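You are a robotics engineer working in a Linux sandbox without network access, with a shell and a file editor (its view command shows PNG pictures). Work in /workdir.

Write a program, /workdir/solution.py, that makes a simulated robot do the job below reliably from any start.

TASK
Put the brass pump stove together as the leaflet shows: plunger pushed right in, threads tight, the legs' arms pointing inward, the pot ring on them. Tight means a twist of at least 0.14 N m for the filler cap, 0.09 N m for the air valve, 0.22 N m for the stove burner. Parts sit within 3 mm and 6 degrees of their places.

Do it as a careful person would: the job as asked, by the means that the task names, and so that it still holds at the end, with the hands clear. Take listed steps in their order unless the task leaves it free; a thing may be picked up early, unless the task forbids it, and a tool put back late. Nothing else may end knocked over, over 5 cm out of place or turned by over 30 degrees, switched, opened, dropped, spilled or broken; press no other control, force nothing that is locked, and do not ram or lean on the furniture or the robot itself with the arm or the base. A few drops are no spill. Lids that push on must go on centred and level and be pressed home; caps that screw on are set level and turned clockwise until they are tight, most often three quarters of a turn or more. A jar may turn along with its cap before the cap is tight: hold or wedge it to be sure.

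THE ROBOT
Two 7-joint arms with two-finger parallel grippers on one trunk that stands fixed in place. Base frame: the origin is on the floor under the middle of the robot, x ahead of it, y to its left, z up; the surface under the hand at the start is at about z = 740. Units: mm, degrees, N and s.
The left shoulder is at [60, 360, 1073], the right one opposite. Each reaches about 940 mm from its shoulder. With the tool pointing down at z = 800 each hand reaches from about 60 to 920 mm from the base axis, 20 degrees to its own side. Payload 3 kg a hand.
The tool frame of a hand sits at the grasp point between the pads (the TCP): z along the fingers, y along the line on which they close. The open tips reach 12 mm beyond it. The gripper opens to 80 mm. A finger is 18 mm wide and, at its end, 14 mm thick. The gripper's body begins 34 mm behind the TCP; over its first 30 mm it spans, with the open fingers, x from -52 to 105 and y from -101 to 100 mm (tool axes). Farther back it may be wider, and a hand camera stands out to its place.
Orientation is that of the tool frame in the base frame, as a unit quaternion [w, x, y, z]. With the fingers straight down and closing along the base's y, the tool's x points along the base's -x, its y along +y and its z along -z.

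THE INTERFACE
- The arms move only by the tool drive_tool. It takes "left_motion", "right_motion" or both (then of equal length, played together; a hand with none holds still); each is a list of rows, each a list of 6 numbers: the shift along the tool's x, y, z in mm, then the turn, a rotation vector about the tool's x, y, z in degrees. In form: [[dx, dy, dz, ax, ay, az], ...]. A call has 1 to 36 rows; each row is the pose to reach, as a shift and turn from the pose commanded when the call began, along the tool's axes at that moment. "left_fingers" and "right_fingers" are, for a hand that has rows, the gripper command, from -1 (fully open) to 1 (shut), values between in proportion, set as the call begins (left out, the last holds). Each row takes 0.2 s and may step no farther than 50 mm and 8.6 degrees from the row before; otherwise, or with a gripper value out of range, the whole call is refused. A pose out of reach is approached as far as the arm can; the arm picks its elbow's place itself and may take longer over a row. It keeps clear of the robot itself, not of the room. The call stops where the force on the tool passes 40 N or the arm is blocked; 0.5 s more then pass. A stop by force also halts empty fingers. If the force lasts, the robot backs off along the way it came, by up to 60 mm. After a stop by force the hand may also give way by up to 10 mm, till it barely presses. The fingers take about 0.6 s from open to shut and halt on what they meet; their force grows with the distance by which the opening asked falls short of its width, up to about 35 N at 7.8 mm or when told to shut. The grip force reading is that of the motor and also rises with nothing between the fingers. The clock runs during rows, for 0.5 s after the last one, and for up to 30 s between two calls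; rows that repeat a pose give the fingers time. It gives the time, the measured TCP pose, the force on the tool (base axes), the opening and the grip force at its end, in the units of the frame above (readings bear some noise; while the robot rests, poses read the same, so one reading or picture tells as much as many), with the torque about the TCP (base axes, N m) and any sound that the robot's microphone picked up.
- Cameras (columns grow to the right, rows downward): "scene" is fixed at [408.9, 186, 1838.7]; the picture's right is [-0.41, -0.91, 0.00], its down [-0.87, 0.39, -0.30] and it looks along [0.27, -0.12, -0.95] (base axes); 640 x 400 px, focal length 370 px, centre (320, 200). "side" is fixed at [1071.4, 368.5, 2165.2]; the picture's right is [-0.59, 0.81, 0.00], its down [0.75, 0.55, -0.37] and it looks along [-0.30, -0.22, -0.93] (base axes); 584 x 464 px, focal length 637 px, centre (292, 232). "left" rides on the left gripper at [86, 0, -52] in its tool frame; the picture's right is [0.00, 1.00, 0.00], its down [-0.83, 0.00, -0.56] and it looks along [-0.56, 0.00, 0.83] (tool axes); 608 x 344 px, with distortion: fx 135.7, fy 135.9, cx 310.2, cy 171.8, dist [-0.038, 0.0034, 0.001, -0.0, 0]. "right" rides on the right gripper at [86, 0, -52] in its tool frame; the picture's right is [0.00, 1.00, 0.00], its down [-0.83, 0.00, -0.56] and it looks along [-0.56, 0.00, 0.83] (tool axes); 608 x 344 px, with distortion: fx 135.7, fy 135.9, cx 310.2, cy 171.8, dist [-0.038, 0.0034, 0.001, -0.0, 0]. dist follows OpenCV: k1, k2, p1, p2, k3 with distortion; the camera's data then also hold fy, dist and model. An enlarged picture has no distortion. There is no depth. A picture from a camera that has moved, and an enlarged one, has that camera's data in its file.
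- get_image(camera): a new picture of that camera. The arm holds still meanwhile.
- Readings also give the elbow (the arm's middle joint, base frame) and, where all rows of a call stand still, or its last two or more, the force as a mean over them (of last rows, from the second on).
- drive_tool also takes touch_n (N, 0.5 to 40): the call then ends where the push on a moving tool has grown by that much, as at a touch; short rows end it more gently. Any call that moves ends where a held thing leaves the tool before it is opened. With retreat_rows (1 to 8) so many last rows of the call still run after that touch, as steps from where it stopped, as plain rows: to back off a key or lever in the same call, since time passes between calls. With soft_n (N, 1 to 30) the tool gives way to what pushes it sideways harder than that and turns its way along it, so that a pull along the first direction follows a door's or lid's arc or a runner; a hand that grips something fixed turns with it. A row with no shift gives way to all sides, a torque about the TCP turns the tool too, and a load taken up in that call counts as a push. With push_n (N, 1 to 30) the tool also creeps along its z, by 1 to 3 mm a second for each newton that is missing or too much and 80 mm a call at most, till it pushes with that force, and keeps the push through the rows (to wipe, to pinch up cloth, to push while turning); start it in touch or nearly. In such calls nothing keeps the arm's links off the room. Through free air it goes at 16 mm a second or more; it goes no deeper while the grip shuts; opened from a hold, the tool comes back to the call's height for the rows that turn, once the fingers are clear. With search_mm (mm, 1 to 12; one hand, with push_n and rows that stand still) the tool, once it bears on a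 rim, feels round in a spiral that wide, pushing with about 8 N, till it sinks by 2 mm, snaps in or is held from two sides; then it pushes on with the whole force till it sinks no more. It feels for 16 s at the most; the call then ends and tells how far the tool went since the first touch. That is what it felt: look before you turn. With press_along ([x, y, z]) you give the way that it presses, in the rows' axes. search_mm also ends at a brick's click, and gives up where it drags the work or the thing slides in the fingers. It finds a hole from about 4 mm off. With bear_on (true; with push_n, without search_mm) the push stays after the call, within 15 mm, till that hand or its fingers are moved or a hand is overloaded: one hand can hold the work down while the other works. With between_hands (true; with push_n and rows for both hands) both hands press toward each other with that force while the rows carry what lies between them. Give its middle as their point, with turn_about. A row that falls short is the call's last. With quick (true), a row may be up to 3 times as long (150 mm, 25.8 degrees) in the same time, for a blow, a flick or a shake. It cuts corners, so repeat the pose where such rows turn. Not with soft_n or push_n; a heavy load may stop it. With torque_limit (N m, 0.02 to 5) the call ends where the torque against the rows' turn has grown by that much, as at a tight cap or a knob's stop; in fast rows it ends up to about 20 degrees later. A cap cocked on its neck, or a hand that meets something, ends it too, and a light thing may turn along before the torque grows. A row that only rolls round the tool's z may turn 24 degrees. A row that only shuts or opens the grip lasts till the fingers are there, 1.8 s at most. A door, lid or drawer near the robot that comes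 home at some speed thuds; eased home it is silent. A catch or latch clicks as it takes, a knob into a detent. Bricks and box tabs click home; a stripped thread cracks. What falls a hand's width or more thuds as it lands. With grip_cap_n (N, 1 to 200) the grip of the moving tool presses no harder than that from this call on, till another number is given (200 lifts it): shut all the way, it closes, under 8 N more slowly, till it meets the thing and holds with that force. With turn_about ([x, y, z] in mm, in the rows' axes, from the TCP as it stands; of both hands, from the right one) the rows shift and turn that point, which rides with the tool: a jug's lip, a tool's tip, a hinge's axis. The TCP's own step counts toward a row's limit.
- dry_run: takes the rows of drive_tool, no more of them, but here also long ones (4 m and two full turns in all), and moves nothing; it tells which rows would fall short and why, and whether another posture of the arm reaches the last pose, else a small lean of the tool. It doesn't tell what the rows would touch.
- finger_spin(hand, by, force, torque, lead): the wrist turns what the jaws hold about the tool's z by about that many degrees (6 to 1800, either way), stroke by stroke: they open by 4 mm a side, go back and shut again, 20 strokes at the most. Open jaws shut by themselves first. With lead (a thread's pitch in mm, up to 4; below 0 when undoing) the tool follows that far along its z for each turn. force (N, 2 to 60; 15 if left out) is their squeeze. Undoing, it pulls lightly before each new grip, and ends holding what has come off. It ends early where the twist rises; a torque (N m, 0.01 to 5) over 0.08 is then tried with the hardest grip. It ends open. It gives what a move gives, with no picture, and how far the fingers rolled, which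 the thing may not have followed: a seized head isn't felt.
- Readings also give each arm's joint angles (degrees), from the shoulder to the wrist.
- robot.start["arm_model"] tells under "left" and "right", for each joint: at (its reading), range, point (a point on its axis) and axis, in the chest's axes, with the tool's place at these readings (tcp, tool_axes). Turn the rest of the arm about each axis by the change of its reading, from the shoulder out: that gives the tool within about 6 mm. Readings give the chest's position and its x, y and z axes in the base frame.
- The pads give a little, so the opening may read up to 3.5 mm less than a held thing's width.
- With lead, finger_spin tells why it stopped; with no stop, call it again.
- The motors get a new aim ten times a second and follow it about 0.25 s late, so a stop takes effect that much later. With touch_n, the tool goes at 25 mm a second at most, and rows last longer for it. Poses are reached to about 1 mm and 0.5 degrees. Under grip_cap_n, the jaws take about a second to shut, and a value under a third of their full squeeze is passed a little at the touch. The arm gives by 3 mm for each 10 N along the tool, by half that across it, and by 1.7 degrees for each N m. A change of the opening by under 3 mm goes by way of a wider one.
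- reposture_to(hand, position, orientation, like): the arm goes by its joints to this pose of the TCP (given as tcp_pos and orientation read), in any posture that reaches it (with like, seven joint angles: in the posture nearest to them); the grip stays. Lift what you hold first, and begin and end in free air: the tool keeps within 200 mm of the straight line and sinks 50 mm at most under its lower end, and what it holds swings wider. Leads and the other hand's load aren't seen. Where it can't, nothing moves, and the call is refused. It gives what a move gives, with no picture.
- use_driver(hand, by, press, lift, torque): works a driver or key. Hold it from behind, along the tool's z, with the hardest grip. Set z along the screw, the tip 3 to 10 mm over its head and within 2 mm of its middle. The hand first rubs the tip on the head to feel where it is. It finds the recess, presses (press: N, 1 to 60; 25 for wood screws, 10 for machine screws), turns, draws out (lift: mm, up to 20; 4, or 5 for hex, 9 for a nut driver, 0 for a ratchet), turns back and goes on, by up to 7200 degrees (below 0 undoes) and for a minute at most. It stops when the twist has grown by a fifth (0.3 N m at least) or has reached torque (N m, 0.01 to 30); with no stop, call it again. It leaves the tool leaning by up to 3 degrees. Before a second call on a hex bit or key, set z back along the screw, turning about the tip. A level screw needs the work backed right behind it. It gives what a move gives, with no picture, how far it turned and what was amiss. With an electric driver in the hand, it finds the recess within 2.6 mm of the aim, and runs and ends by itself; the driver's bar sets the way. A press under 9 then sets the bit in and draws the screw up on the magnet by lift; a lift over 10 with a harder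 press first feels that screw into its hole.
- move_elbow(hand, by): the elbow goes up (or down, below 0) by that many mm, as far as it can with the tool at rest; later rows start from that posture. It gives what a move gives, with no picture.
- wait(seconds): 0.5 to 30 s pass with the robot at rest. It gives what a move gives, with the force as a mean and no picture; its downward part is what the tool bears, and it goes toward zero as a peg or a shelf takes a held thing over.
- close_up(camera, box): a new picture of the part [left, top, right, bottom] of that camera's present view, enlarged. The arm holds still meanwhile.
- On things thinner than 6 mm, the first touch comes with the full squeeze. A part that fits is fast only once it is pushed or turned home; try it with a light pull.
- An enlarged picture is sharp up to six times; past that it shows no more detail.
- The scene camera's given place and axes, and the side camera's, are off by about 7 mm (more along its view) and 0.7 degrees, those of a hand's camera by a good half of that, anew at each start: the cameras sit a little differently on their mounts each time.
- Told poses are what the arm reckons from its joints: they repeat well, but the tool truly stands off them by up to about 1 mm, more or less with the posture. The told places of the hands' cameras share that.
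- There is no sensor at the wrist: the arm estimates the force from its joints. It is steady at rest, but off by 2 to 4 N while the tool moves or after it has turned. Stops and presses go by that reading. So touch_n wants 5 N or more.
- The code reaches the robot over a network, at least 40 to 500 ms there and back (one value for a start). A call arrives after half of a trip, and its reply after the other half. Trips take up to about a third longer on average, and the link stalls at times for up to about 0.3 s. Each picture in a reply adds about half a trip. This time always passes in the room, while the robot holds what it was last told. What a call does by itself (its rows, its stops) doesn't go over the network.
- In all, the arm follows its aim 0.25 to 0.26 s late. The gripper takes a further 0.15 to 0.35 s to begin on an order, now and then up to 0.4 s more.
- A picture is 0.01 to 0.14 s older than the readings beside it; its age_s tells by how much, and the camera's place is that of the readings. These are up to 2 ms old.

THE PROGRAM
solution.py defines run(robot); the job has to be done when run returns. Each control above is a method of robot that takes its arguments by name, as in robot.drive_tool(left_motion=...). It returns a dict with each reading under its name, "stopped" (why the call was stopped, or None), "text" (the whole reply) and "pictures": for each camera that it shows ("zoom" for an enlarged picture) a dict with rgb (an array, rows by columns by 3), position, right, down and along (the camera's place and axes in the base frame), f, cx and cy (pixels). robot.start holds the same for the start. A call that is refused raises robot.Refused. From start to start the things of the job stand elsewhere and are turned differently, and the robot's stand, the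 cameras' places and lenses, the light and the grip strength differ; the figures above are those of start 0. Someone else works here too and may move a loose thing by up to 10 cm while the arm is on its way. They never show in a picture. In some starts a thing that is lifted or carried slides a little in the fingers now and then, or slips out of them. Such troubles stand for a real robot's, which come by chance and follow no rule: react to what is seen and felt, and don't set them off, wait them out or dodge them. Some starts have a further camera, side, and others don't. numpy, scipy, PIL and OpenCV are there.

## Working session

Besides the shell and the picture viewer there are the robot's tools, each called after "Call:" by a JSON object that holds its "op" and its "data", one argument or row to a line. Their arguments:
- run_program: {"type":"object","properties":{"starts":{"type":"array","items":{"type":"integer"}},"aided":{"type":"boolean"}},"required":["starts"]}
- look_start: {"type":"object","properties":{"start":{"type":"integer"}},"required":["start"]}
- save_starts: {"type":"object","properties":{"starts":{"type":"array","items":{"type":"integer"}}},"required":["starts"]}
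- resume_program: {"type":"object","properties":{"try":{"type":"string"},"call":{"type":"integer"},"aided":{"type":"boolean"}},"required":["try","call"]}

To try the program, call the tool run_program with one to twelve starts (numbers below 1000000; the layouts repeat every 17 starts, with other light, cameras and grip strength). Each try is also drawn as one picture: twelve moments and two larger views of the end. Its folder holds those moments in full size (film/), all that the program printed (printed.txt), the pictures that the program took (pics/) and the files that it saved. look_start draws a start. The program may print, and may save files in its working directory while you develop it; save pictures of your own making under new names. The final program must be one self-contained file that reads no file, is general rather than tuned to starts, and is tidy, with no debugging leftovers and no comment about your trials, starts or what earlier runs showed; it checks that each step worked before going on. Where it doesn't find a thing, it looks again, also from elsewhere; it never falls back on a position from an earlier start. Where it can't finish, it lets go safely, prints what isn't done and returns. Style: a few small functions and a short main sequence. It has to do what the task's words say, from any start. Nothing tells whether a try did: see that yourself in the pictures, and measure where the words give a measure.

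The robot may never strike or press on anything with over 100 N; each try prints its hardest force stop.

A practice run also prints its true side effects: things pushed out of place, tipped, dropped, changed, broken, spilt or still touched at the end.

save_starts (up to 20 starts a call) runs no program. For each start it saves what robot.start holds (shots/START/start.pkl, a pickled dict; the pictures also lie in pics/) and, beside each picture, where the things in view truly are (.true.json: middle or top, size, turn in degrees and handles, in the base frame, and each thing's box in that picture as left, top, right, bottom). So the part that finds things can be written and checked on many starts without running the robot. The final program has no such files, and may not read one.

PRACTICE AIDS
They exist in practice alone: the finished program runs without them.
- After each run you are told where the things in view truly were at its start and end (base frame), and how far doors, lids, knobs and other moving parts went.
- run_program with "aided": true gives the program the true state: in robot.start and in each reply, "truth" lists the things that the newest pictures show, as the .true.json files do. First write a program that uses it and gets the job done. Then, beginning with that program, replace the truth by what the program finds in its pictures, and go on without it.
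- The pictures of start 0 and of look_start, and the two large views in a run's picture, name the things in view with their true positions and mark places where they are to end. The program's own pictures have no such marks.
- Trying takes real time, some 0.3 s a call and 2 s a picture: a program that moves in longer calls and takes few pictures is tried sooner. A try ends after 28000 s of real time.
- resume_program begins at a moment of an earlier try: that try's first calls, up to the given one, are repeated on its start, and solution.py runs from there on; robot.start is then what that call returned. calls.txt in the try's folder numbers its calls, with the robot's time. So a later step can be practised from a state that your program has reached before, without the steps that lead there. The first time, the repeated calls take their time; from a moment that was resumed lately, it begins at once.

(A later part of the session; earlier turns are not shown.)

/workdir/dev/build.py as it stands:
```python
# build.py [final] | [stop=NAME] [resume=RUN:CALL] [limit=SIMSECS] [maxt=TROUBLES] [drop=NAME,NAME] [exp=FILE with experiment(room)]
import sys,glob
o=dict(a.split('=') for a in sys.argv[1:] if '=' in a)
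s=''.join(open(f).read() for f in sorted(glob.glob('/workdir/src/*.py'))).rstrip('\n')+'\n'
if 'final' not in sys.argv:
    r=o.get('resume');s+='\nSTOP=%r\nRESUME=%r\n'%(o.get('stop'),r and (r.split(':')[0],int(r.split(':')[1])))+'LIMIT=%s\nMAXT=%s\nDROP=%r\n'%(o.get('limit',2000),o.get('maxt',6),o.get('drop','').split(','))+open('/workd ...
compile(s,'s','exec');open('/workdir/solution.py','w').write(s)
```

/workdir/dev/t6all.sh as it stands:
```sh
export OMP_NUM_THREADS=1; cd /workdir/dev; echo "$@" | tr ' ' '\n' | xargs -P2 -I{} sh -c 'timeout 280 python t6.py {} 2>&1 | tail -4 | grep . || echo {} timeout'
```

```bash
cd /workdir/dev; cat t6.py; cat ../src/i_look.py
```

```text
# offline: whole job with a perfect kinematic robot and no vision
from off import *
import off
def fake_drive(s,rows,**o):
    rows=np.array(rows,float);d=np.diff(np.r_[np.zeros((1,6)),rows],axis=0)
    assert len(rows)<=36 and np.linalg.norm(d[:,:3],axis=1).max()<=50,rows
    R=Rotation.from_rotvec(np.r_[np.zeros((1,3)),rows[:,3:]],degrees=True);m=np.degrees((R[:-1].inv()*R[1:]).magnitude()).max()
    assert m<=(8.6 if np.abs(rows[:,3:5]).max()>0 else 24),m
    CL[0]+=.2*len(rows)+.8;s.note_pose(s.pose@as_pose(rows[-1]+[0,0,0,0,0,0]))
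    if sys._getframe(2).f_code.co_name=='lower':s.note_pose(s.pose@s.hold@shift(*3*np.array(sys._getframe(2).f_locals["goal"].axis))@inv(s.hold))
    return False
def fake_fingers(s,opening,force=200):
    L=sys._getframe(1).f_locals;CL[0]+=1.5
    s.width=min(opening,80) or ((L.get('grasp') or L['part'].grips[0]).width if 'path' not in L else 0)
def fake_roll(s,deg,lead=0,**o):
    r=real_roll(s,deg,lead,**o);return r
real_roll=Arm.roll;Arm.drive,Arm.set_fingers,Arm.roll=fake_drive,fake_fingers,fake_roll;Arm.shoot=lambda s,*a:type('S',(),dict(eye=(s.pose@MOUNT)[:3,3],pose=s.pose@MOUNT))
off.is_tight=lambda p,t:p.thread.to_go<-10;Arm.raise_elbow=lambda s:0
off.track=lambda *a,**k:None
def fake_inspect(room,thing):
    arm=min(room.arms,key=lambda arm:distance(arm.shoulder,thing.middle));arm.open_wide()
    for pose in viewpoints(room,arm,thing):travel(room,arm,pose)
    thing.in_doubt=False;thing.move_to(settled(thing,thing.pose));return True
off.inspect=fake_inspect
def wrapf(name,show):
    f=getattr(off,name)
    def g(*a,**k):
        r=f(*a,**k);O.append(show(r,*a));return r
    setattr(off,name,g)
short=lambda t:t.name.split()[-1][:4] if t is not POT_RING else 'pot'
lean=lambda a:('^%d'%angle(a.pose[:3,2],-UP))*int(angle(a.pose[:3,2],-UP)>4)
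wrapf('take',lambda r,room,t,g:'%s:%s%s%s'%(short(t),g.arm.side[0].upper(),lean(g.arm),'!'*int(g.opening<g.width+10)))
wrapf('carry',lambda r,room,a,goals:'>'+lean(a)+('(%d,%d,%d)'%(*r.pose[:2,3],heading(r.pose[:3,0])))*int(r.pose[2,3]<760 and a.load not in LEGS))
wrapf('drag_board',lambda r,room,p:'(%d,%d)'%tuple(p[:2,3]))
wrapf('nudge',lambda r,room,t:'nudge%s'%(t.middle[:2].round() if r else '-'))
O=[];CL=[0]
def once(room,step,*things):
    try:return things[0] in TANK.riders or step(room,*things) or True
    except Trouble as e:O.append("TROUBLE "+str(e))
off.persist=once
def from_ck(name):
    d=pickle.load(open('/workdir/runs/%s/ck%s.pkl'%tuple(name.split(':')),'rb'));room=Room.__new__(Room);room.__dict__=d['room'];r=FakeRobot(0);room.arms=[Arm(r,s) for s in('left','right')]
    for t,(p,k,q) in zip(ALL,d['things']):t.pose,t.riders,t.in_doubt=p,tuple(ALL[i] for i in k),q
    for a,o,s in zip(room.arms,room.arms[::-1],d['arms']):a.other=o;a.pose,a.width,a.mount=s['pose'],s['width'],s['mount']
    return r,room
def setup(n):
    if ':' in str(n):return from_ck(n)
    n=int(n)
    r=FakeRobot(n);arms=[Arm(r,s) for s in('left','right')];arms[0].other,arms[1].other=arms[::-1]
    for a in arms:a.pose=a.home
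    like={1:3,15:3,6:0,10:0,13:0}.get(n,n);P,R=pickle.load(open(f'/workdir/runs/020_start{like}/found.pkl','rb'));room=Room.__new__(Room);room.__dict__=dict(R,board_home=None,walls=R['walls']+[-12,12]);room.arms=arms
    for t in (*BOARDS,TANK,*PARTS):t.pose,t.riders=P.get(t.name),()
    T={}
    for f in glob.glob(f'/workdir/shots/{n}/pics/*.true.json'):
        j=json.load(open(f))
        for t in (j if isinstance(j,list) else j['things']):T[t['name']]=t
    for k,t in T.items():
        th=NAME.get(k)
        if th and (like!=n or t['tilt']==180 or th.pose is None or th is VALVE):
            th.pose=tpose(t)
            if t['tilt']==73:th.pose=shift(*t['centre'])@turn(z=100)@turn(x=73)@shift(z=-34)
            th.pose=settled(th,th.pose)
    for t,at in ON_BURNER_BOARD.items():t.pose=BURNER_BOARD.pose@at
    for t in known():t.in_doubt=False
    return r,room
for n in sys.argv[1:] if __name__=='__main__' else []:
    O.clear();CL[0]=0;t0=time.time();r,room=setup(n)
    off.survey=lambda r:(room,[]);off.find_all=lambda room,s:[fake_inspect(room,t) for t in(TANK,POT_RING,RING,DISH,BURNER,SPREADER,CAP,VALVE) if ':' not in n];off.print=lambda *a:0
    try:run(r)
    except Trouble as e:O.append('FATAL '+str(e))
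    print(n,'cpu%d sim%d'%(time.time()-t0,CL[0]),' '.join(O).replace(' >','>').replace('> ',' '),flush=True)
# ---------------------------------------------------------------- looking

STATIONS = [(550, 110, -12, 0), (710, 130, -10, 12), (720, 350, 8, 12), (550, 360, 10, 0)]
OTHER_STATIONS = [(630, 20, 0, 5), (740, 40, -20, 16), (780, 240, 0, 15), (620, 250, 0, 0), (640, 390, 0, 5)]
ON_BURNER_BOARD = {PLUNGER: shift(-94, 39.5, 33) @ turn(x=90),
                   **{leg: at @ shift(0.5, 0, 12) @ turn(y=-2) for leg, at in zip(LEGS, HOLDERS)}}


def station(arm, x, y, yaw, lean):
    """The tool's pose that puts its camera high over a place on its own side."""
    return upright(x, arm.sign * y, TABLE + 340, arm.sign * yaw) @ turn(y=-lean) @ shift(*-MOUNT[:3, 3])


def survey(robot):
    """Looks over the table with both hands and calibrates their cameras. Gives the room and the wide shots."""
    arms, wide, far, fingers = [Arm(robot, "left"), Arm(robot, "right")], [], [], {}
    for arm, other in (arms, arms[::-1]):
        arm.other = other
        other.glide(other.home, 45)
        for place in STATIONS:
            arm.glide(station(arm, *place), 45)
            wide.append((arm, arm.panorama()))
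            far.append((arm, Shot(arm.enlarge((310, 202), 220), arm.pose @ arm.mount)))
        fingers[arm] = arm.enlarge((310, 236), 180)
    calibrate(wide + far, fingers)
    shots = [shot for _, shot in wide]
    return Room(arms, shots), shots


def viewpoints(room, arm, thing):
    """Two poses from which the hand's camera sees the thing well and from different sides."""
    obstacles, boxes, found = Obstacles(room, arm), hand_boxes(0, 80, 20), []
    for offset in product((-220, -150, -80, -10), (-150, -80, 0, 80, 150), (150, 210, 280)):
        eye = thing.middle + offset + UP * thing.shape.radius / 2
        pose = upright(*eye) @ shift(*-MOUNT[:3, 3])
        if offset[0] > -offset[2] and all(obstacles.admit(shift(z=z) @ pose, boxes) for z in (0, -20)):
            hidden = sum(shape.hides(apply(inv(at), thing.points), apply(inv(at), eye)).mean()
                         for shape, at in screens_near(thing, thing.pose))
            found.append((np.linalg.norm(offset) / 60 + 3 * arm.posture(pose).strain + 8 * hidden, unit(offset), pose))
    if len(found) < 2:
        raise Trouble(f"there is no view of the {thing.name}")
    pair = min(combinations(found, 2), key=lambda p: p[0][0] + p[1][0] + max(50 - angle(p[0][1], p[1][1]), 0) / 6)
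    return sorted((pose for *_, pose in pair), key=lambda pose: distance(pose[:3, 3], arm.pose[:3, 3]))


def likeliest(thing, pose, shots, reach):
    """The best fit of a thing near a pose, lying that way or any other."""
    step, middle = 1.2 + thing.shape.radius / 50, apply(pose, thing.shape.middle)
    fits = best_fits(thing, [shift(z=z) @ pose for z in (0, -4, 4, -8, 8)], shots, reach, step, 1)
    for tilt in thing.tilts + thing.leanings:
        fits += best_fits(thing, resting_poses(thing, middle, tilt), shots, reach, step, 2)
    fits = respun_fits(thing, fits, shots)
    if thing in PARTS and all(fit.share < 0.55 for fit in fits):
        fits += tumbled_fits(thing, middle, shots, reach)
    return max(fits, key=lambda fit: fit.merit, default=Fit(pose, 0, 0))


def inspect(room, thing):
    """Looks closely from two sides at where the thing should be, and notes how it lies if it is there."""
    arm, shots = min(room.arms, key=lambda arm: (bool(arm.load), distance(arm.shoulder, thing.middle))), []
    reach = 16 + thing.shape.radius / 8
    arm.open_wide()
    for pose in viewpoints(room, arm, thing):
        travel(room, arm, pose)
        shots.append(arm.shoot(thing.points, reach + 8))
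    best = likeliest(thing, thing.pose, shots, reach)
    if distance(apply(best.pose, thing.shape.middle), thing.middle) > 8:
        best = likeliest(thing, best.pose, shots, reach)
    screens = screens_near(thing, best.pose)
    singly = [refine(thing.shape, best.pose, [shot], FREE, (0.5,), screens) for shot in shots]
    thing.in_doubt = best.share < 0.42 or any(fit.share < 0.22 and fit.length > best.length / 4 for fit in singly)
    if not thing.in_doubt:
        thing.move_to(settled(thing, best.pose))
    return not thing.in_doubt


def locate(room, thing, shots):
    """Inspects the likeliest places in wide shots till the thing is found."""
    hints = [thing.middle] if thing in known() else []
    last, thing.pose, tried = thing.pose, None, []
    fits, thing.pose = candidates(room, thing, shots, hints), last
    for fit in fits:
        middle = apply(fit.pose, thing.shape.middle)
        fresh = all(distance(middle, other) > 12 for other in tried)
        if fit.share > 0.3 and len(tried) < 3 and fresh and room.from_edge([middle]) > 4:
            tried.append(middle)
            thing.move_to(fit.pose)
            with suppress(Trouble):
                if inspect(room, thing):
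                    return True
    thing.move_to(last)
    return False


def search(room, thing):
    """Looks for a thing from one station after another, beginning near where it last was."""
    last = np.array([700, 0, TABLE]) if thing.pose is None else thing.middle
    for places in (STATIONS, OTHER_STATIONS):
        views, shots = [(arm, station(arm, *place)) for arm in room.arms if not arm.load for place in places], []
        views = [(arm, pose) for arm, pose in views if Obstacles(room, arm).admit(pose, hand_boxes(0, 80, 10))]
        for arm, pose in sorted(views, key=lambda view: distance(view[1][:3, 3], last)):
            arm.open_wide()
            travel(room, arm, pose)
            shots.append(arm.panorama())
            if len(shots) in (3, len(views)) and locate(room, thing, shots):
                return
    raise Trouble(f"the {thing.name} is nowhere to be seen")


def refind(room, thing):
    with suppress(Trouble):
        if thing.pose is not None and inspect(room, thing):
            return
    search(room, thing)


def find_all(room, shots):
    """Finds the boards, what their holders carry, and then all that is loose."""
    for thing in THINGS:
        thing.pose, thing.riders, thing.misses, thing.in_doubt = None, (), (), True
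    find_boards(room, shots)
    for thing, at in ON_BURNER_BOARD.items() if BURNER_BOARD in known() else ():
        pose, leans = BURNER_BOARD.pose @ at, 3 * (thing in LEGS)
        fit = refine(thing.shape, pose, nearest_shots(shots, pose[:3, 3], 4), np.diag([3, 3, 0, leans, leans, 3]),
                     (4, 3, 2, 1, 0.7, 0.5))
        thing.pose, thing.in_doubt = (fit.pose, False) if fit.share > 0.25 else (None, True)
    for thing in 2 * [TANK, POT_RING, *SMALL_PARTS] + [PLUNGER, *LEGS]:
        if thing.pose is None:
            locate(room, thing, shots)
    for thing in THINGS:
        if thing.pose is None:
            with suppress(Trouble):
                search(room, thing)


def track(thing, shot, pivot, axes, slides, freedom):
    """Corrects the pose of a thing that may have turned about one of the axes and slid a little along two ways."""
    screens, stride = screens_near(thing, thing.pose), np.degrees(3.5 / thing.shape.radius)
    turns = [EYE, *(about(pivot, turn(*k * stride * axis)) for axis in axes for k in range(-6, 7) if k)]
    rough = max((sweep(thing.shape, motion @ thing.pose, [shot], 10, 1.25, screens, slides) for motion in turns),
                key=lambda fit: fit.share)
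    stay, jump = (refine(thing.shape, pose, [shot], freedom, screens=screens) for pose in (thing.pose, rough.pose))
    way = distance(*(apply(fit.pose, thing.shape.middle) for fit in (stay, jump)))
    fit = jump if jump.share > stay.share + min(0.02 + 0.02 * way, 0.12) else stay
    # A black leg shows only faintly against the robot's black stand.
    if fit.share < (0.16 if thing in LEGS else 0.28):
        raise Trouble(f"the {thing.name} is not where it was thought to be")
    thing.move_to(fit.pose)


def sight(arm, thing):
    """Corrects the pose of a thing at rest, or in the other hand, by one picture."""
    shot = arm.shoot(thing.points)
    if thing is arm.other.load:
        track(thing, shot, thing.middle, [arm.other.pose[:3, 1]], shot.pose[:3, :2].T, 2 * np.eye(6))
        arm.other.hold = inv(arm.other.pose) @ thing.pose
    else:
        track(thing, shot, thing.middle, [UP] * bool(thing.period), AXES[:2], FLAT)


def track_foot(leg, shot, pivot, axis):
    """Swings a leg about an axis till it ends where its dark bar does. That edge is too short to count in a fit."""
    def tip(pose):
        return ((shot.project(apply(pose, foot)) - start) @ along).max()

    foot, scale = leg.shape.skin[leg.shape.skin[:, 2] < 6], shot.scale(leg.pose[:3, 3])
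    start, end = shot.project(apply(leg.pose, [30 * UP, 0 * UP]))
    along = unit(end - start)
    ways = tip(leg.pose) + scale * np.arange(-12, 10, 0.25)
    pixels = start + ways[:, None, None] * along + np.outer(scale * np.linspace(-1.5, 1.5, 5), along[::-1] * [1, -1])
    colours = np.log(sample(shot.rgb.astype(np.float32), pixels).mean(1) + 30)
    steps, _ = find_peaks(np.linalg.norm(ndimage.gaussian_filter1d(colours, 2, 0, order=1), axis=1), 0.03)
    if len(steps) and shot.frames(pixels[steps[0]]).all():
        swings = (about(pivot, turn(*degrees * axis)) @ leg.pose for degrees in np.arange(-4, 4, 0.05))
        leg.pose = min(swings, key=lambda pose: abs(tip(pose) - ways[steps[0]]))


def sight_load(arm):
    """Corrects how the load sits in the hand: it may have sunk in the fingers or swung between them."""
    shot, across, pads = arm.shoot(arm.load.points, 14), arm.pose[:3, 1], (arm.pose @ PADS)[:3, 3]
    axes = [across, UP] if arm.load is POT_RING else [across]
    freedom = block_diag([0.6 * cross(across, UP), 2 * across, 3 * UP], [*1.5 * AXES, 4 * across])
    track(arm.load, shot, pads, axes, np.array([across, UP]), freedom)
    if arm.load in LEGS and distance(arm.load.pose[:3, 3], pads) > 120:
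        track_foot(arm.load, shot, pads, across)
    arm.hold = inv(arm.pose) @ arm.load.pose
```

```bash
cd /workdir/dev; sed -i 's/^off.track=lambda \*a,\*\*k:None/off.track=off.track_foot=lambda *a,**k:None/' t6.py; sh t6all.sh 046_start113:421 2 4 11 14 15; cd ..; python dev/build.py final; awk 'length>120{print FILENAME": "FNR": "$0}' src/*.py; python -m pyflakes solution.py 2>&1 | head; python dev/build.py
```

```text
046_start113:421 cpu21 sim220 boar:R (745,-430) spre:R^35>^36 boar:R (745,-250) 1:R^8>^5 2:R^8>^5 3:R pot:L^7>
4 cpu36 sim746 tank:L tank:R tank:L cap:L valv:L^23>^24 plun:R dish:L burn:R^35>^35 ring:R spre:L^25>^5 1:R^7>^5 2:R^7>^6 3:R^7>^5 pot:L>
2 cpu60 sim914 burn:R>(736,-484,-45) tank:L^12 tank:R tank:R tank:L cap:L pot:L>(752,492,90) valv:L^29>^29 plun:R dish:L burn:R ring:R boar:R (755,-431) spre:R^17>^17 boar:R (755,-311) 1:R^13>^12 2:R^7>^5 3:R^13>^11 pot:L>
11 cpu46 sim799 tank:L tank:R cap:L^4>^6 tank:R valv:L^29>^29 plun:R dish:L burn:R^5>^6 ring:R boar:R (744,-431) spre:R^35>^35 boar:R (744,-251) 1:R^8>^6 2:R^8>^5 3:R^8>^6 pot:L^7>
14 cpu63 sim862 tank:L tank:R tank:R tank:L cap:L^7>^24 valv:L plun:R dish:L boar:R (748,-416) burn:R^35>^35 boar:R (748,-266) ring:R spre:R>^89 spre:L^79>^12 1:R^7>^5 2:R^7>^5 3:R^7>^5 pot:L>
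15 cpu56 sim818 cap:L>(704,316,45) tank:L tank:L tank:L tank:L cap:L valv:L plun:R dish:L burn:L ring:R boar:R (715,-260) spre:R^29>^29 boar:R (745,-200) 1:R^13>^11 2:R^7>^5 3:R^7>^5 pot:L>
src/c_parts.py: 83:     Solid([(0, 9.6), (78.4, 9.6), (80.5, 10.5), (81.4, 12.6), (81.4, 52.9), (79.6, 55.6), (62, 69.4), (30, 79), (0, 82)],
src/c_parts.py: 89:     [Grip(shift(99, 0, 37), 23.8, (0, 180), STEEP), *(Grip(at @ shift(3, 0, 50), 13.6, (0, 180), STEEP) for at in SOCKETS)],
src/c_parts.py: 104:     NECK @ shift(z=93.3), 8.2, thread=Thread(3, 1, 0.09, 36), colour="steel", period=180, tilts=(0, 104), leanings=(70,))
src/c_parts.py: 110:      *(Grip(shift(z=z), width, pitches=(90, -90), cost=22, back=back) for z, width, back in ((8, 14.8, 0), (46, 5.2, 1)))],
src/c_parts.py: 116:     Solid([(0, 43), (23.7, 43), (23.7, 46), (19.9, 46), (19.9, 58.2), (17.5, 60.5), (12, 60.5), (12, 66.3), (10.3, 67.8),
src/d_vision.py: 136:             by_shift = 10 * np.einsum("nkj,nj->nk", shot.project(points[:, None] + AXES / 10) - pixels[:, None], normals)
src/e_arm.py: 60:         self.note_pose(as_pose([*reply[f"{self.side}_tcp_pos"], *Rotation.from_quat([*xyz, w]).as_rotvec(degrees=True)]))
src/g_find.py: 17:     return as_screens(other for other in known(thing, *BOARDS) if distance(other.middle, apply(pose, thing.shape.middle))
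src/g_find.py: 41:             self.bare |= ndimage.binary_opening(framed & (green > np.percentile(green[framed], 90) - 0.12), iterations=2)
src/g_find.py: 121:     sunk = sum(other.shape.holds(apply(inv(other.pose), points + 2 * UP)).mean() for other in known(thing, *thing.riders))
src/g_find.py: 147:     rough = [sweep(shape, pose @ about(shape.middle, end) @ turn(z=spin), shots, shape.radius / 2, 1.5, axes=pose[None, :3, 2])
src/g_find.py: 149:     return fits + best_fits(thing, [fit.pose for fit in sorted(rough, key=lambda fit: -fit.merit)[:6]], shots, 0, 1.5, 6)
src/g_find.py: 179:             fits += best_fits(thing, [p for spot in spots for p in resting_poses(thing, spot, tilt)], shots, reach, step)
src/g_find.py: 191:     drop = min(points[:, 2].min() - np.unique(floor_under(points)) if thing not in BOARDS else [level[2, 3] - TABLE], key=abs)
src/j_handle.py: 107:         return np.ptp(floor_under(points)) == 0 and room.from_edge(points).min() > 8 and others.clear_of(points + 6 * UP, 4)
src/j_handle.py: 126:     return part in ON_BURNER_BOARD and distance(part.pose[:3, 3], (BURNER_BOARD.pose @ ON_BURNER_BOARD[part])[:3, 3]) < 10
src/j_handle.py: 204:         for ((x, y, z), cost), yaw in product(free_spots(room, thing, stove_zone(TANK.pose), share * radius), (0, 60, -60)):
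src/j_handle.py: 264:         pose, swept = shift(*way) @ board.pose, np.concatenate([board.points + np.multiply(k / 3, way) for k in (1, 2, 3)])
src/j_handle.py: 301:         if space > 15 and low_enough and all(others.clear_of(skin + length * way + 3 * UP, 1.5) for length in range(15, 66, 10)):
src/j_handle.py: 424:             blocking = [part for part in loose_parts() if part not in stuck and distance(part.middle, tank.middle) < 190]
python3.13: No module named pyflakes
```

```bash
cd /workdir; cat src/j_handle.py
```

```text
# ---------------------------------------------------------------- handling


def holder(room, thing):
    return next((arm for arm in room.arms if arm.load is thing), None)


def take(room, thing, grasp):
    """Brings the hand to the thing, looks once more, and shuts the fingers on it."""
    arm, planned, thing.in_doubt = grasp.arm, thing.middle, True
    arm.set_fingers(grasp.opening)
    travel(room, arm, thing.pose @ grasp.at @ shift(z=-STAND_OFF))
    sight(arm, thing)
    if distance(thing.middle, planned) > 4 and thing is not arm.other.load:
        raise Trouble(f"the {thing.name} has moved")
    pose = thing.pose @ grasp.at
    near, thing.misses = pose @ shift(z=-28), (*thing.misses, pose)
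    touched = arm.follow(arm.line(arm.pose, near, 5) + arm.line(near, pose, 4), touch_n=14)
    if distance(arm.pose[:3, 3], pose[:3, 3]) > (3 if touched else 5):
        raise Trouble(f"the fingers met something beside the {thing.name}")
    arm.set_fingers(0)
    if abs(arm.width - grasp.width) > min(3.5, grasp.width / 2):
        arm.set_fingers(grasp.opening)
        raise Trouble(f"the fingers missed the {thing.name}")
    if thing is arm.other.load:
        let_go(arm.other)
    thing.misses = ()
    arm.load, arm.hold, arm.held_width = thing, inv(arm.pose) @ thing.pose @ turn(z=grasp.skew), arm.width


def pick_up(room, thing, grasp):
    take(room, thing, grasp)
    arm = grasp.arm
    way = Obstacles(room, arm, thing).way_out(arm.pose, hand_boxes(arm.width, arm.width, 1))
    if arm.glide(risen(arm.pose, way, STAND_OFF), 6):
        raise Trouble(f"the {thing.name} does not come free")


def let_go(arm):
    arm.load = None
    arm.set_fingers(arm.width + 12)
    arm.glide(arm.pose @ shift(z=-STAND_OFF))


def easiest(room, arm, goals):
    """The easiest of the goals for the load as it is held, or None."""
    grasp = Grasp(arm, inv(arm.hold), arm.width, 0)
    return best_goal(grasp, arm.load, goals, Obstacles(room, arm, arm.load), -1.2)[1]


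def carry(room, arm, goals):
    """Brings the load over the easiest of the goals, and tells which that is."""
    if not (goal := easiest(room, arm, goals)):
        raise Trouble(f"the {arm.load.name} cannot be brought anywhere as it is held")
    travel(room, arm, goal.hover() @ inv(arm.hold))
    return goal


def lower(arm, goal, rest=0):
    """Moves the load toward the goal, past light touches, till it bears. Tells how many mm it stays short of it."""
    start, short = goal.short_by(goal.way) @ inv(arm.hold), goal.way
    arm.glide(start, 5, touch_n=15)
    for _ in range(4):
        end = start @ shift(*(rest - 3 - short) * arm.hold[:3, :3] @ goal.axis)
        touched = arm.follow([start, start] + arm.line(start, end, 1.5), touch_n=7)
        start, before, short = arm.pose, short, (inv(goal.pose) @ arm.load.pose)[:3, 3] @ goal.axis
        if not (touched and rest + 1 < short < before - 1.5):
            break
    return short


def set_down(room, arm, goals):
    thing, goal = arm.load, carry(room, arm, goals)
    sight_load(arm)
    lower(arm, goal)
    let_go(arm)
    refind(room, thing)


def widened(points, by):
    return (thin(points, 20)[:, None] + by * np.c_[polygon(8), np.zeros(8)]).reshape(-1, 3)


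def stove_zone(pose):
    """Points all over the room that the work on a tank at that pose needs."""
    return widened(apply(pose, np.r_[TANK.shape.shell, np.outer(range(120, 281, 20), [1, 0, 0])]), 45)


def free_spots(room, thing, shunned, radius):
    """For each arm, and for both, a few level, roomy spots away from the shunned points, with their costs."""
    spots = CELLS[::4, ::4].reshape(-1, 3)
    floors = np.array([floor_under(spots + [*(radius + 10) * side, 0]) for side in polygon(12)])
    points = np.concatenate([shunned, *(other.points for other in known(thing, *BOARDS)),
                             *(board.points[board.points[:, 2] > TABLE + 14] for board in known(TANK, *PARTS))])
    space = np.minimum(cKDTree(points[:, :2]).query(spots[:, :2])[0] - 20, room.from_edge(spots) - 10) - radius
    reaches = [distance(spots[:, :2], arm.shoulder[:2]) for arm in room.arms]
    for reach in reaches + [np.maximum(*reaches)] * (thing is PLUNGER):
        cost = 60 / space.clip(1, 60) + ((reach - 700).clip(0) / 50) ** 2 + distance(spots, thing.middle) / 200
        cost += (150 - np.abs(spots[:, 1:2] - room.walls).min(1)).clip(0) / 30
        cost[(space < 5) | (np.ptp(floors, axis=0) > 0)] = np.inf
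        yield from (([*spots[k, :2], floors[0, k]], cost[k]) for k in np.argsort(cost)[:24:8] if cost[k] < 30)


def free_goals(room, thing, shunned, cost=0):
    """Goals on free spots, with the thing upright or, at a price, in another way that it lies still."""
    def lies_free(points):
        return np.ptp(floor_under(points)) == 0 and room.from_edge(points).min() > 8 and others.clear_of(points + 6 * UP, 4)

    others, slim = Obstacles(room, room.arms[0], thing, alone=True), thing in (PLUNGER, *LEGS)
    spots = free_spots(room, thing, shunned, thing.shape.radius / (2 if slim else 1))
    stances = [(turn(x=tilt) @ turn(z=spin) @ shift(*-thing.shape.middle), cost + 9 * bool(tilt))
               for tilt in thing.tilts for spin in range(0, 360, (thing.period or 30) if tilt % 180 else 360)]
    goals = [Goal(shift(*spot - lowest * UP) @ turn(z=yaw) @ lying, 6, price + own, lying[2, :3])
             for (spot, own), (lying, price) in product(spots, stances)
             for lowest, yaw in product([apply(lying, thing.shape.skin)[:, 2].min()], range(0, 360, 45))]
    return [goal for goal in goals if not slim or lies_free(apply(goal.pose, thing.shape.shell))]


MEETINGS = [Goal(shift(x, 0, TABLE + z) @ turn(z=sign * yaw) @ turn(x=sign * 90) @ turn(z=spin), 0,
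                 12 + (z - x + 2 * abs(yaw)) / 100, sides=(sign,))
            for x, z, yaw, sign, spin in product((640, 590), (270, 340), (0, 25, -25), (1, -1), ANY_SIDE)]


def is_stowed(part):
    """Whether a part is still in its own holder on the burner board."""
    return part in ON_BURNER_BOARD and distance(part.pose[:3, 3], (BURNER_BOARD.pose @ ON_BURNER_BOARD[part])[:3, 3]) < 10


def stopovers(room, thing):
    """Goals at which the thing can be passed to the other hand, and goals at which it can be set down."""
    shunned = widened(TANK.points, 30) if thing is PLUNGER else stove_zone(TANK.pose)
    spots = free_goals(room, thing, shunned, 30 if thing in (VALVE, PLUNGER, *LEGS) else 8)
    return MEETINGS * int(thing.pose[2, 2] < (0.7 if thing in LEGS else -0.3)), spots * (not is_stowed(thing))


def easy_goals(room, arm, goals, count):
    """The easiest few of the goals for the load as it is held, one after another."""
    rest = list(goals)
    while len(goals) - len(rest) < count and (goal := easiest(room, arm, rest)):
        rest.remove(goal)
        yield goal


def hand_over(room, arm, meetings, goals):
    """Passes the load to the other hand, if that one can then get it to one of the goals. Tells whether it could."""
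    thing, stood = arm.load, arm.pose
    for meeting in easy_goals(room, arm, meetings, 8):
        arm.note_pose(meeting.pose @ inv(arm.hold))
        grasp = plan(room, thing, goals)
        arm.note_pose(stood)
        if grasp:
            carry(room, arm, [meeting])
            pick_up(room, thing, grasp)
            return True
    return False


def helpful_spots(room, arm, spots, goals):
    """The easiest spot from which the load can be taken to one of the goals; failing that, all of the spots."""
    thing, held = arm.load, arm.load.pose
    for spot in easy_goals(room, arm, spots, 30):
        arm.load, thing.pose = None, spot.pose
        grasp = plan(room, thing, goals + MEETINGS * (thing in LEGS))
        arm.load, thing.pose = thing, held
        if grasp and grasp.cost < 33:
            return [spot]
    return spots


def favoured(goals):
    return [replace(goal, cost=goal.cost - 8) for goal in goals]


def fetch(room, thing, goals):
    """Gives an arm that holds the thing so that it can reach one of the goals.

    Where no single grasp will do, the thing is first set down in a better place or passed to the other hand.
    """
    for attempt in range(9):
        if not (arm := holder(room, thing)) or not attempt:
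            meetings, spots = stopovers(room, thing)
        if not arm and (grasp := plan(room, thing, goals + meetings + spots)):
            pick_up(room, thing, grasp)
        elif not arm:
            make_way(room, thing, goals)
        elif (goal := easiest(room, arm, goals + meetings + spots)) in goals:
            return arm
        elif goal in meetings and hand_over(room, arm, meetings, goals + spots * (thing in SMALL_PARTS)):
            continue
        elif easiest(room, arm, spots):
            set_down(room, arm, helpful_spots(room, arm, spots, goals))
            goals = favoured(goals)
        else:
            put_away(room, arm)
            refind(room, thing)
    raise Trouble(f"no hand can get a good hold of the {thing.name}")


def put_away(room, arm):
    """Lowers the load onto a free spot till it touches, however it hangs in the hand, and lets go."""
    thing, radius, places = arm.load, arm.load.shape.radius, []
    hover, obstacles, boxes = shift(z=2 * radius + 20), Obstacles(room, arm, thing), hand_boxes(0, arm.width + 12, 0)
    for share in (1, 0.5):
        for ((x, y, z), cost), yaw in product(free_spots(room, thing, stove_zone(TANK.pose), share * radius), (0, 60, -60)):
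            pose = upright(x, y, z + 13, yaw) @ shift(*-apply(arm.hold, thing.shape.middle)[:2])
            if obstacles.let_in(pose, boxes):
                places.append((cost - 20 * share + awkwardness(arm, hover @ pose), pose))
    cost, pose = min(places, key=lambda place: place[0], default=(np.inf, None))
    if np.isinf(cost):
        raise Trouble(f"there is no free spot for the {thing.name}")
    travel(room, arm, hover @ pose)
    arm.glide(pose, 3, touch_n=7)
    let_go(arm)
    thing.move_to(fallen(thing))


def move(room, thing, goals):
    set_down(room, fetch(room, thing, favoured(goals)), goals)


def clear_away(room, thing, shunned):
    move(room, thing, free_goals(room, thing, np.r_[shunned, stove_zone(TANK.pose)]))


def on_board(board):
    return [part for part in known(TANK, *TANK.riders, *BOARDS) if part.points[:, 2].min() > TABLE + 8
            and BOARD.contains(apply(inv(board.pose), [part.middle]) * [1, 1, 0] + UP)[0]]


def drag(room, thing, grasp, path):
    """Slides a thing over the table, through the poses of the path."""
    take(room, thing, grasp)
    grasp.arm.follow([thing.pose @ inv(path[0]) @ pose @ inv(grasp.arm.hold) for pose in path], touch_n=25)
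    let_go(grasp.arm)
    refind(room, thing)


def drag_board(room, pose):
    """Slides the burner board to a pose by one of the plunger's empty cradles."""
    board = BURNER_BOARD
    board.riders = on_board(board)
    if not (grasp := plan(room, board, [Goal(pose, 0)])):
        raise Trouble("the burner board cannot be taken hold of")
    drag(room, board, grasp, [board.pose @ as_pose(k / 30 * as_row(inv(board.pose) @ pose)) for k in range(31)])
    board.riders = ()


def would_free(room, thing, goals, other, pose):
    """The grasp for the thing if the other one stood at that pose, or None."""
    stood = other.pose
    other.move_to(pose)
    grasp = plan(room, thing, sum(stopovers(room, thing), goals))
    other.move_to(stood)
    return grasp


def board_aside(room, thing, goals):
    """Slides the burner board to where it leaves room to take the thing, or clears its way. Tells whether it could."""
    board, found = BURNER_BOARD, []
    board.riders = on_board(board)
    trees = {other: cKDTree(other.points) for other in known(board, *board.riders)}
    slacks = {other: min(tree.query(board.points)[0].min() - 4, 10) for other, tree in trees.items()}
    for way in sorted(product(range(-60, 1, 30), range(-180, 181, 30), [0]), key=np.linalg.norm)[1:]:
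        pose, swept = shift(*way) @ board.pose, np.concatenate([board.points + np.multiply(k / 3, way) for k in (1, 2, 3)])
        blocking = [other for other, tree in trees.items() if tree.query(swept)[0].min() <= slacks[other]]
        if (len(found) < 4 and set(blocking) <= set(loose_parts()) - {thing} and room.from_edge(swept).min() > 10
                and plan(room, board, [Goal(pose, 0)]) and (grasp := would_free(room, thing, goals, board, pose))):
            found.append((grasp.cost + 10 * len(blocking), pose, swept, blocking))
    board.riders = ()
    if not found:
        return False
    _, pose, swept, blocking = min(found, key=lambda way: way[0])
    if blocking:
        clear_away(room, blocking[0], np.r_[widened(swept, 15), widened(thing.points, 60)])
    else:
        room.board_home = board.pose if room.board_home is None else room.board_home
        drag_board(room, pose)
    return True


def tank_aside(room, thing, goals):
    """Tows the tank to where it leaves room to take the thing. Tells whether it could."""
    def cost(pose):
        gained = distance(pose[:3, 3], thing.middle) - distance(TANK.pose[:3, 3], thing.middle)
        return tank_cost(room, pose) - min(gained, 60) / 20

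    return (plan(room, thing, sum(stopovers(room, thing), goals), TANK, *TANK.riders)
            and tow_tank(room, cost, 60, lambda pose: would_free(room, thing, goals, TANK, pose)))


def nudges(room, arm, thing):
    """Costs and paths of the shut fingertips that push the thing over the table toward more room."""
    skin, others = apply(thing.pose, thing.shape.skin), Obstacles(room, arm, thing)
    for yaw in ANY_SIDE:
        way, own = turn(z=yaw)[:3, 0], apply(turn(z=-yaw), skin - thing.middle)
        tips = thing.middle + np.outer(np.arange(-22, 60, 8) + own[np.abs(own[:, 1]) < 16, 0].min(), way)
        tips[:, 2], pushed = floor_under(tips).max() + 1.5, skin + 65 * way
        space = min(others.tree.query(pushed + 30 * UP)[0].min(), 3 * room.from_edge(pushed).min() - 60, 90)
        far = max(min(distance(pushed.mean(0)[:2], either.shoulder[:2]) for either in room.arms) - 700, 0)
        low_enough = tips[0, 2] < skin[:, 2].max() - 4
        if space > 15 and low_enough and all(others.clear_of(skin + length * way + 3 * UP, 1.5) for length in range(15, 66, 10)):
            for side, lean in product(range(0, 360, 90), (0, 18, -18, 35)):
                hand = upright(0, 0, abs(lean) / 5, yaw + side) @ turn(y=lean) @ shift(z=-12)
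                path = [shift(*tip) @ hand for tip in tips]
                yield awkwardness(arm, path[0]) / 3 + awkwardness(arm, path[-1]) + far / 10 - space / 8, path


def nudge(room, thing):
    """Pushes a thing that cannot be taken as it lies a little way off. Tells whether it could."""
    boxes, found = hand_boxes(0, 0, 1.5), [(arm, *push) for arm in room.arms for push in nudges(room, arm, thing)]
    obstacles = {arm: (Obstacles(room, arm), Obstacles(room, arm, thing)) for arm in room.arms}
    for arm, _, path in sorted(found, key=lambda push: push[1]):
        everything, others = obstacles[arm]
        if everything.let_in(path[0], boxes) and all(others.let_in(pose, boxes) for pose in path):
            arm.set_fingers(0)
            travel(room, arm, path[0] @ shift(z=-STAND_OFF))
            arm.follow(arm.line(arm.pose, path[0], 5) + path, touch_n=14)
            thing.move_to(arm.pose @ inv(path[1]) @ thing.pose)
            arm.glide(arm.pose @ shift(z=-STAND_OFF))
            refind(room, thing)
            return True
    return False


def make_way(room, thing, goals):
    """Moves aside what keeps the hands from the thing or from its place."""
    wanted = np.r_[thing.points, apply(goals[0].hover(), thing.shape.shell)]
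    gaps = {other: distance(wanted, other.middle).min() - other.shape.radius
            for other in known(thing, TANK, *TANK.riders, PLUNGER, *LEGS, *BOARDS)}
    for other in sorted(gaps, key=gaps.get):
        if gaps[other] < 130 and plan(room, thing, sum(stopovers(room, thing), goals), other):
            return clear_away(room, other, widened(wanted, 60))
    if not (PLUNGER in TANK.riders and board_aside(room, thing, goals) or tank_aside(room, thing, goals)
            or not is_stowed(thing) and nudge(room, thing)):
        raise Trouble(f"no hand can get at the {thing.name}")


# ---------------------------------------------------------------- a good place for the tank


def loose_parts():
    return [part for part in known(*TANK.riders) if part in SMALL_PARTS]


def in_the_way(pose):
    """The loose parts that a tank at that pose would stand on or hem in, the tallest first."""
    def near(part, along_tube, gap):
        return distance(part.points[:, :2], apply(pose, (along_tube, 0, 0))[:2]).min() < gap

    return sorted((part for part in loose_parts() if near(part, 0, 112 if part.pose[2, 2] > 0.99 else 135)
                   or near(part, 100, 35) or part is BURNER and near(part, 160, 110)), key=lambda part: -part.middle[2])


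def tank_cost(room, pose):
    """How awkward the job is with the tank at a pose."""
    left, right = (arm.shoulder[:2] for arm in room.arms)
    sockets = apply(pose, [at[:3, 3] for at in SOCKETS])
    far = np.array([distance(apply(pose, NECK[:3, 3])[:2], left) - 700, *distance(pose[:2, 3], [left, right]) - 720,
                    distance(sockets[:, :2], right).max() - 755, apply(pose, (200, 0, 0))[1] - 40,
                    600 - distance(apply(pose, (200, 0, 0))[:2], right)])
    return ((far.clip(0) / 45) ** 2).sum() + (wrap(heading(pose[:3, 0]) + 105) / 45) ** 4


def stands_free(room, obstacles, pose, margin):
    points = apply(pose, TANK.shape.shell)
    return room.from_edge(points[points[:, 2] < TABLE + 15]).min() > 18 and obstacles.clear_of(points, margin)


def tank_place(room, stuck):
    """The best pose for the tank, which may be the one that it has."""
    fixed = Obstacles(room, room.arms[1], TANK, *TANK.riders, *loose_parts(), alone=True)

    def cost(pose):
        clearing = sum(30 if part in stuck else 6 if part is VALVE or part.pose[2, 2] < 0.5 else 2.5
                       for part in in_the_way(pose))
        return tank_cost(room, pose) + clearing + 2 * (pose is not TANK.pose)

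    poses = [shift(x, y, TABLE) @ turn(z=yaw)
             for x, y, yaw in product(range(640, 841, 20), range(-120, 141, 20), range(-180, -29, 15))]
    for pose in sorted([*poses, TANK.pose], key=cost):
        pushes = (pose @ upright(x, 0, 43, 180) for x in (120, 160, 200))
        if ((pose is TANK.pose or stands_free(room, fixed, pose, 14))
                and all(fixed.let_in(push, hand_boxes(20, 34, 10)) for push in pushes)):
            return pose
    raise Trouble("there is no place to work on the tank")


def tow_paths(grip):
    """The ways that the tank goes of its own accord when led by a grip: it swings about its far side, and trails."""
    out = unit(grip.at[:3, 3] * [1, 1, 0])
    for swing, pull in product(range(-120, 121, 10), range(0, 201, 20)):
        path = [TANK.pose @ about(-90 * out, turn(z=yaw)) for yaw in np.linspace(0, swing, abs(swing) // 3 + 1)]
        yield path + [path[-1] @ shift(*way * out) for way in range(10, pull + 1, 10)]


def tow_tank(room, cost, limit, helps=lambda pose: True):
    """Leads the tank by its pump tube or a socket to the cheapest pose that helps. Tells whether there was a way."""
    obstacles = {arm: Obstacles(room, arm, TANK, *TANK.riders) for arm in room.arms}
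    tows = [(grip, path) for grip in TANK.grips for path in tow_paths(grip) if len(path) > 1 and cost(path[-1]) < limit]
    for grip, path in sorted(tows, key=lambda tow: cost(tow[1][-1])):
        free = all(stands_free(room, obstacles[room.arms[0]], path[k], min(2 * k, 14)) for k in range(len(path))[:0:-2])
        grasp = free and plan(room, replace(TANK, grips=[grip]), [Goal(path[-1], 0)], TANK)
        boxes = hand_boxes(0, grip.width, 6)
        if (grasp and grasp.cost < 26 and all(obstacles[grasp.arm].admit(pose @ grasp.at, boxes) for pose in path)
                and helps(path[-1])):
            drag(room, TANK, grasp, path)
            return True
    return False


def place_tank(room, tank):
    """Stands the tank where both hands can work on it, having moved aside what lies there."""
    def off(pose):
        return distance(pose[:3, 3], goal[:3, 3]) + 2.5 * angle(pose[:3, 0], goal[:3, 0])

    stuck = []
    for _ in range(16):
        goal = tank_place(room, stuck)
        blocking = [part for part in in_the_way(goal) if part not in stuck]
        if not blocking and goal is not tank.pose:
            if tow_tank(room, off, off(tank.pose) - 8):
                stuck = []
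                continue
            blocking = [part for part in loose_parts() if part not in stuck and distance(part.middle, tank.middle) < 190]
        if goal is tank.pose or not blocking:
            return
        spots = free_goals(room, blocking[0], np.r_[stove_zone(goal), stove_zone(tank.pose)])
        if plan(room, blocking[0], spots) or tank_aside(room, blocking[0], spots):
            move(room, blocking[0], spots)
        else:
            stuck.append(blocking[0])
```

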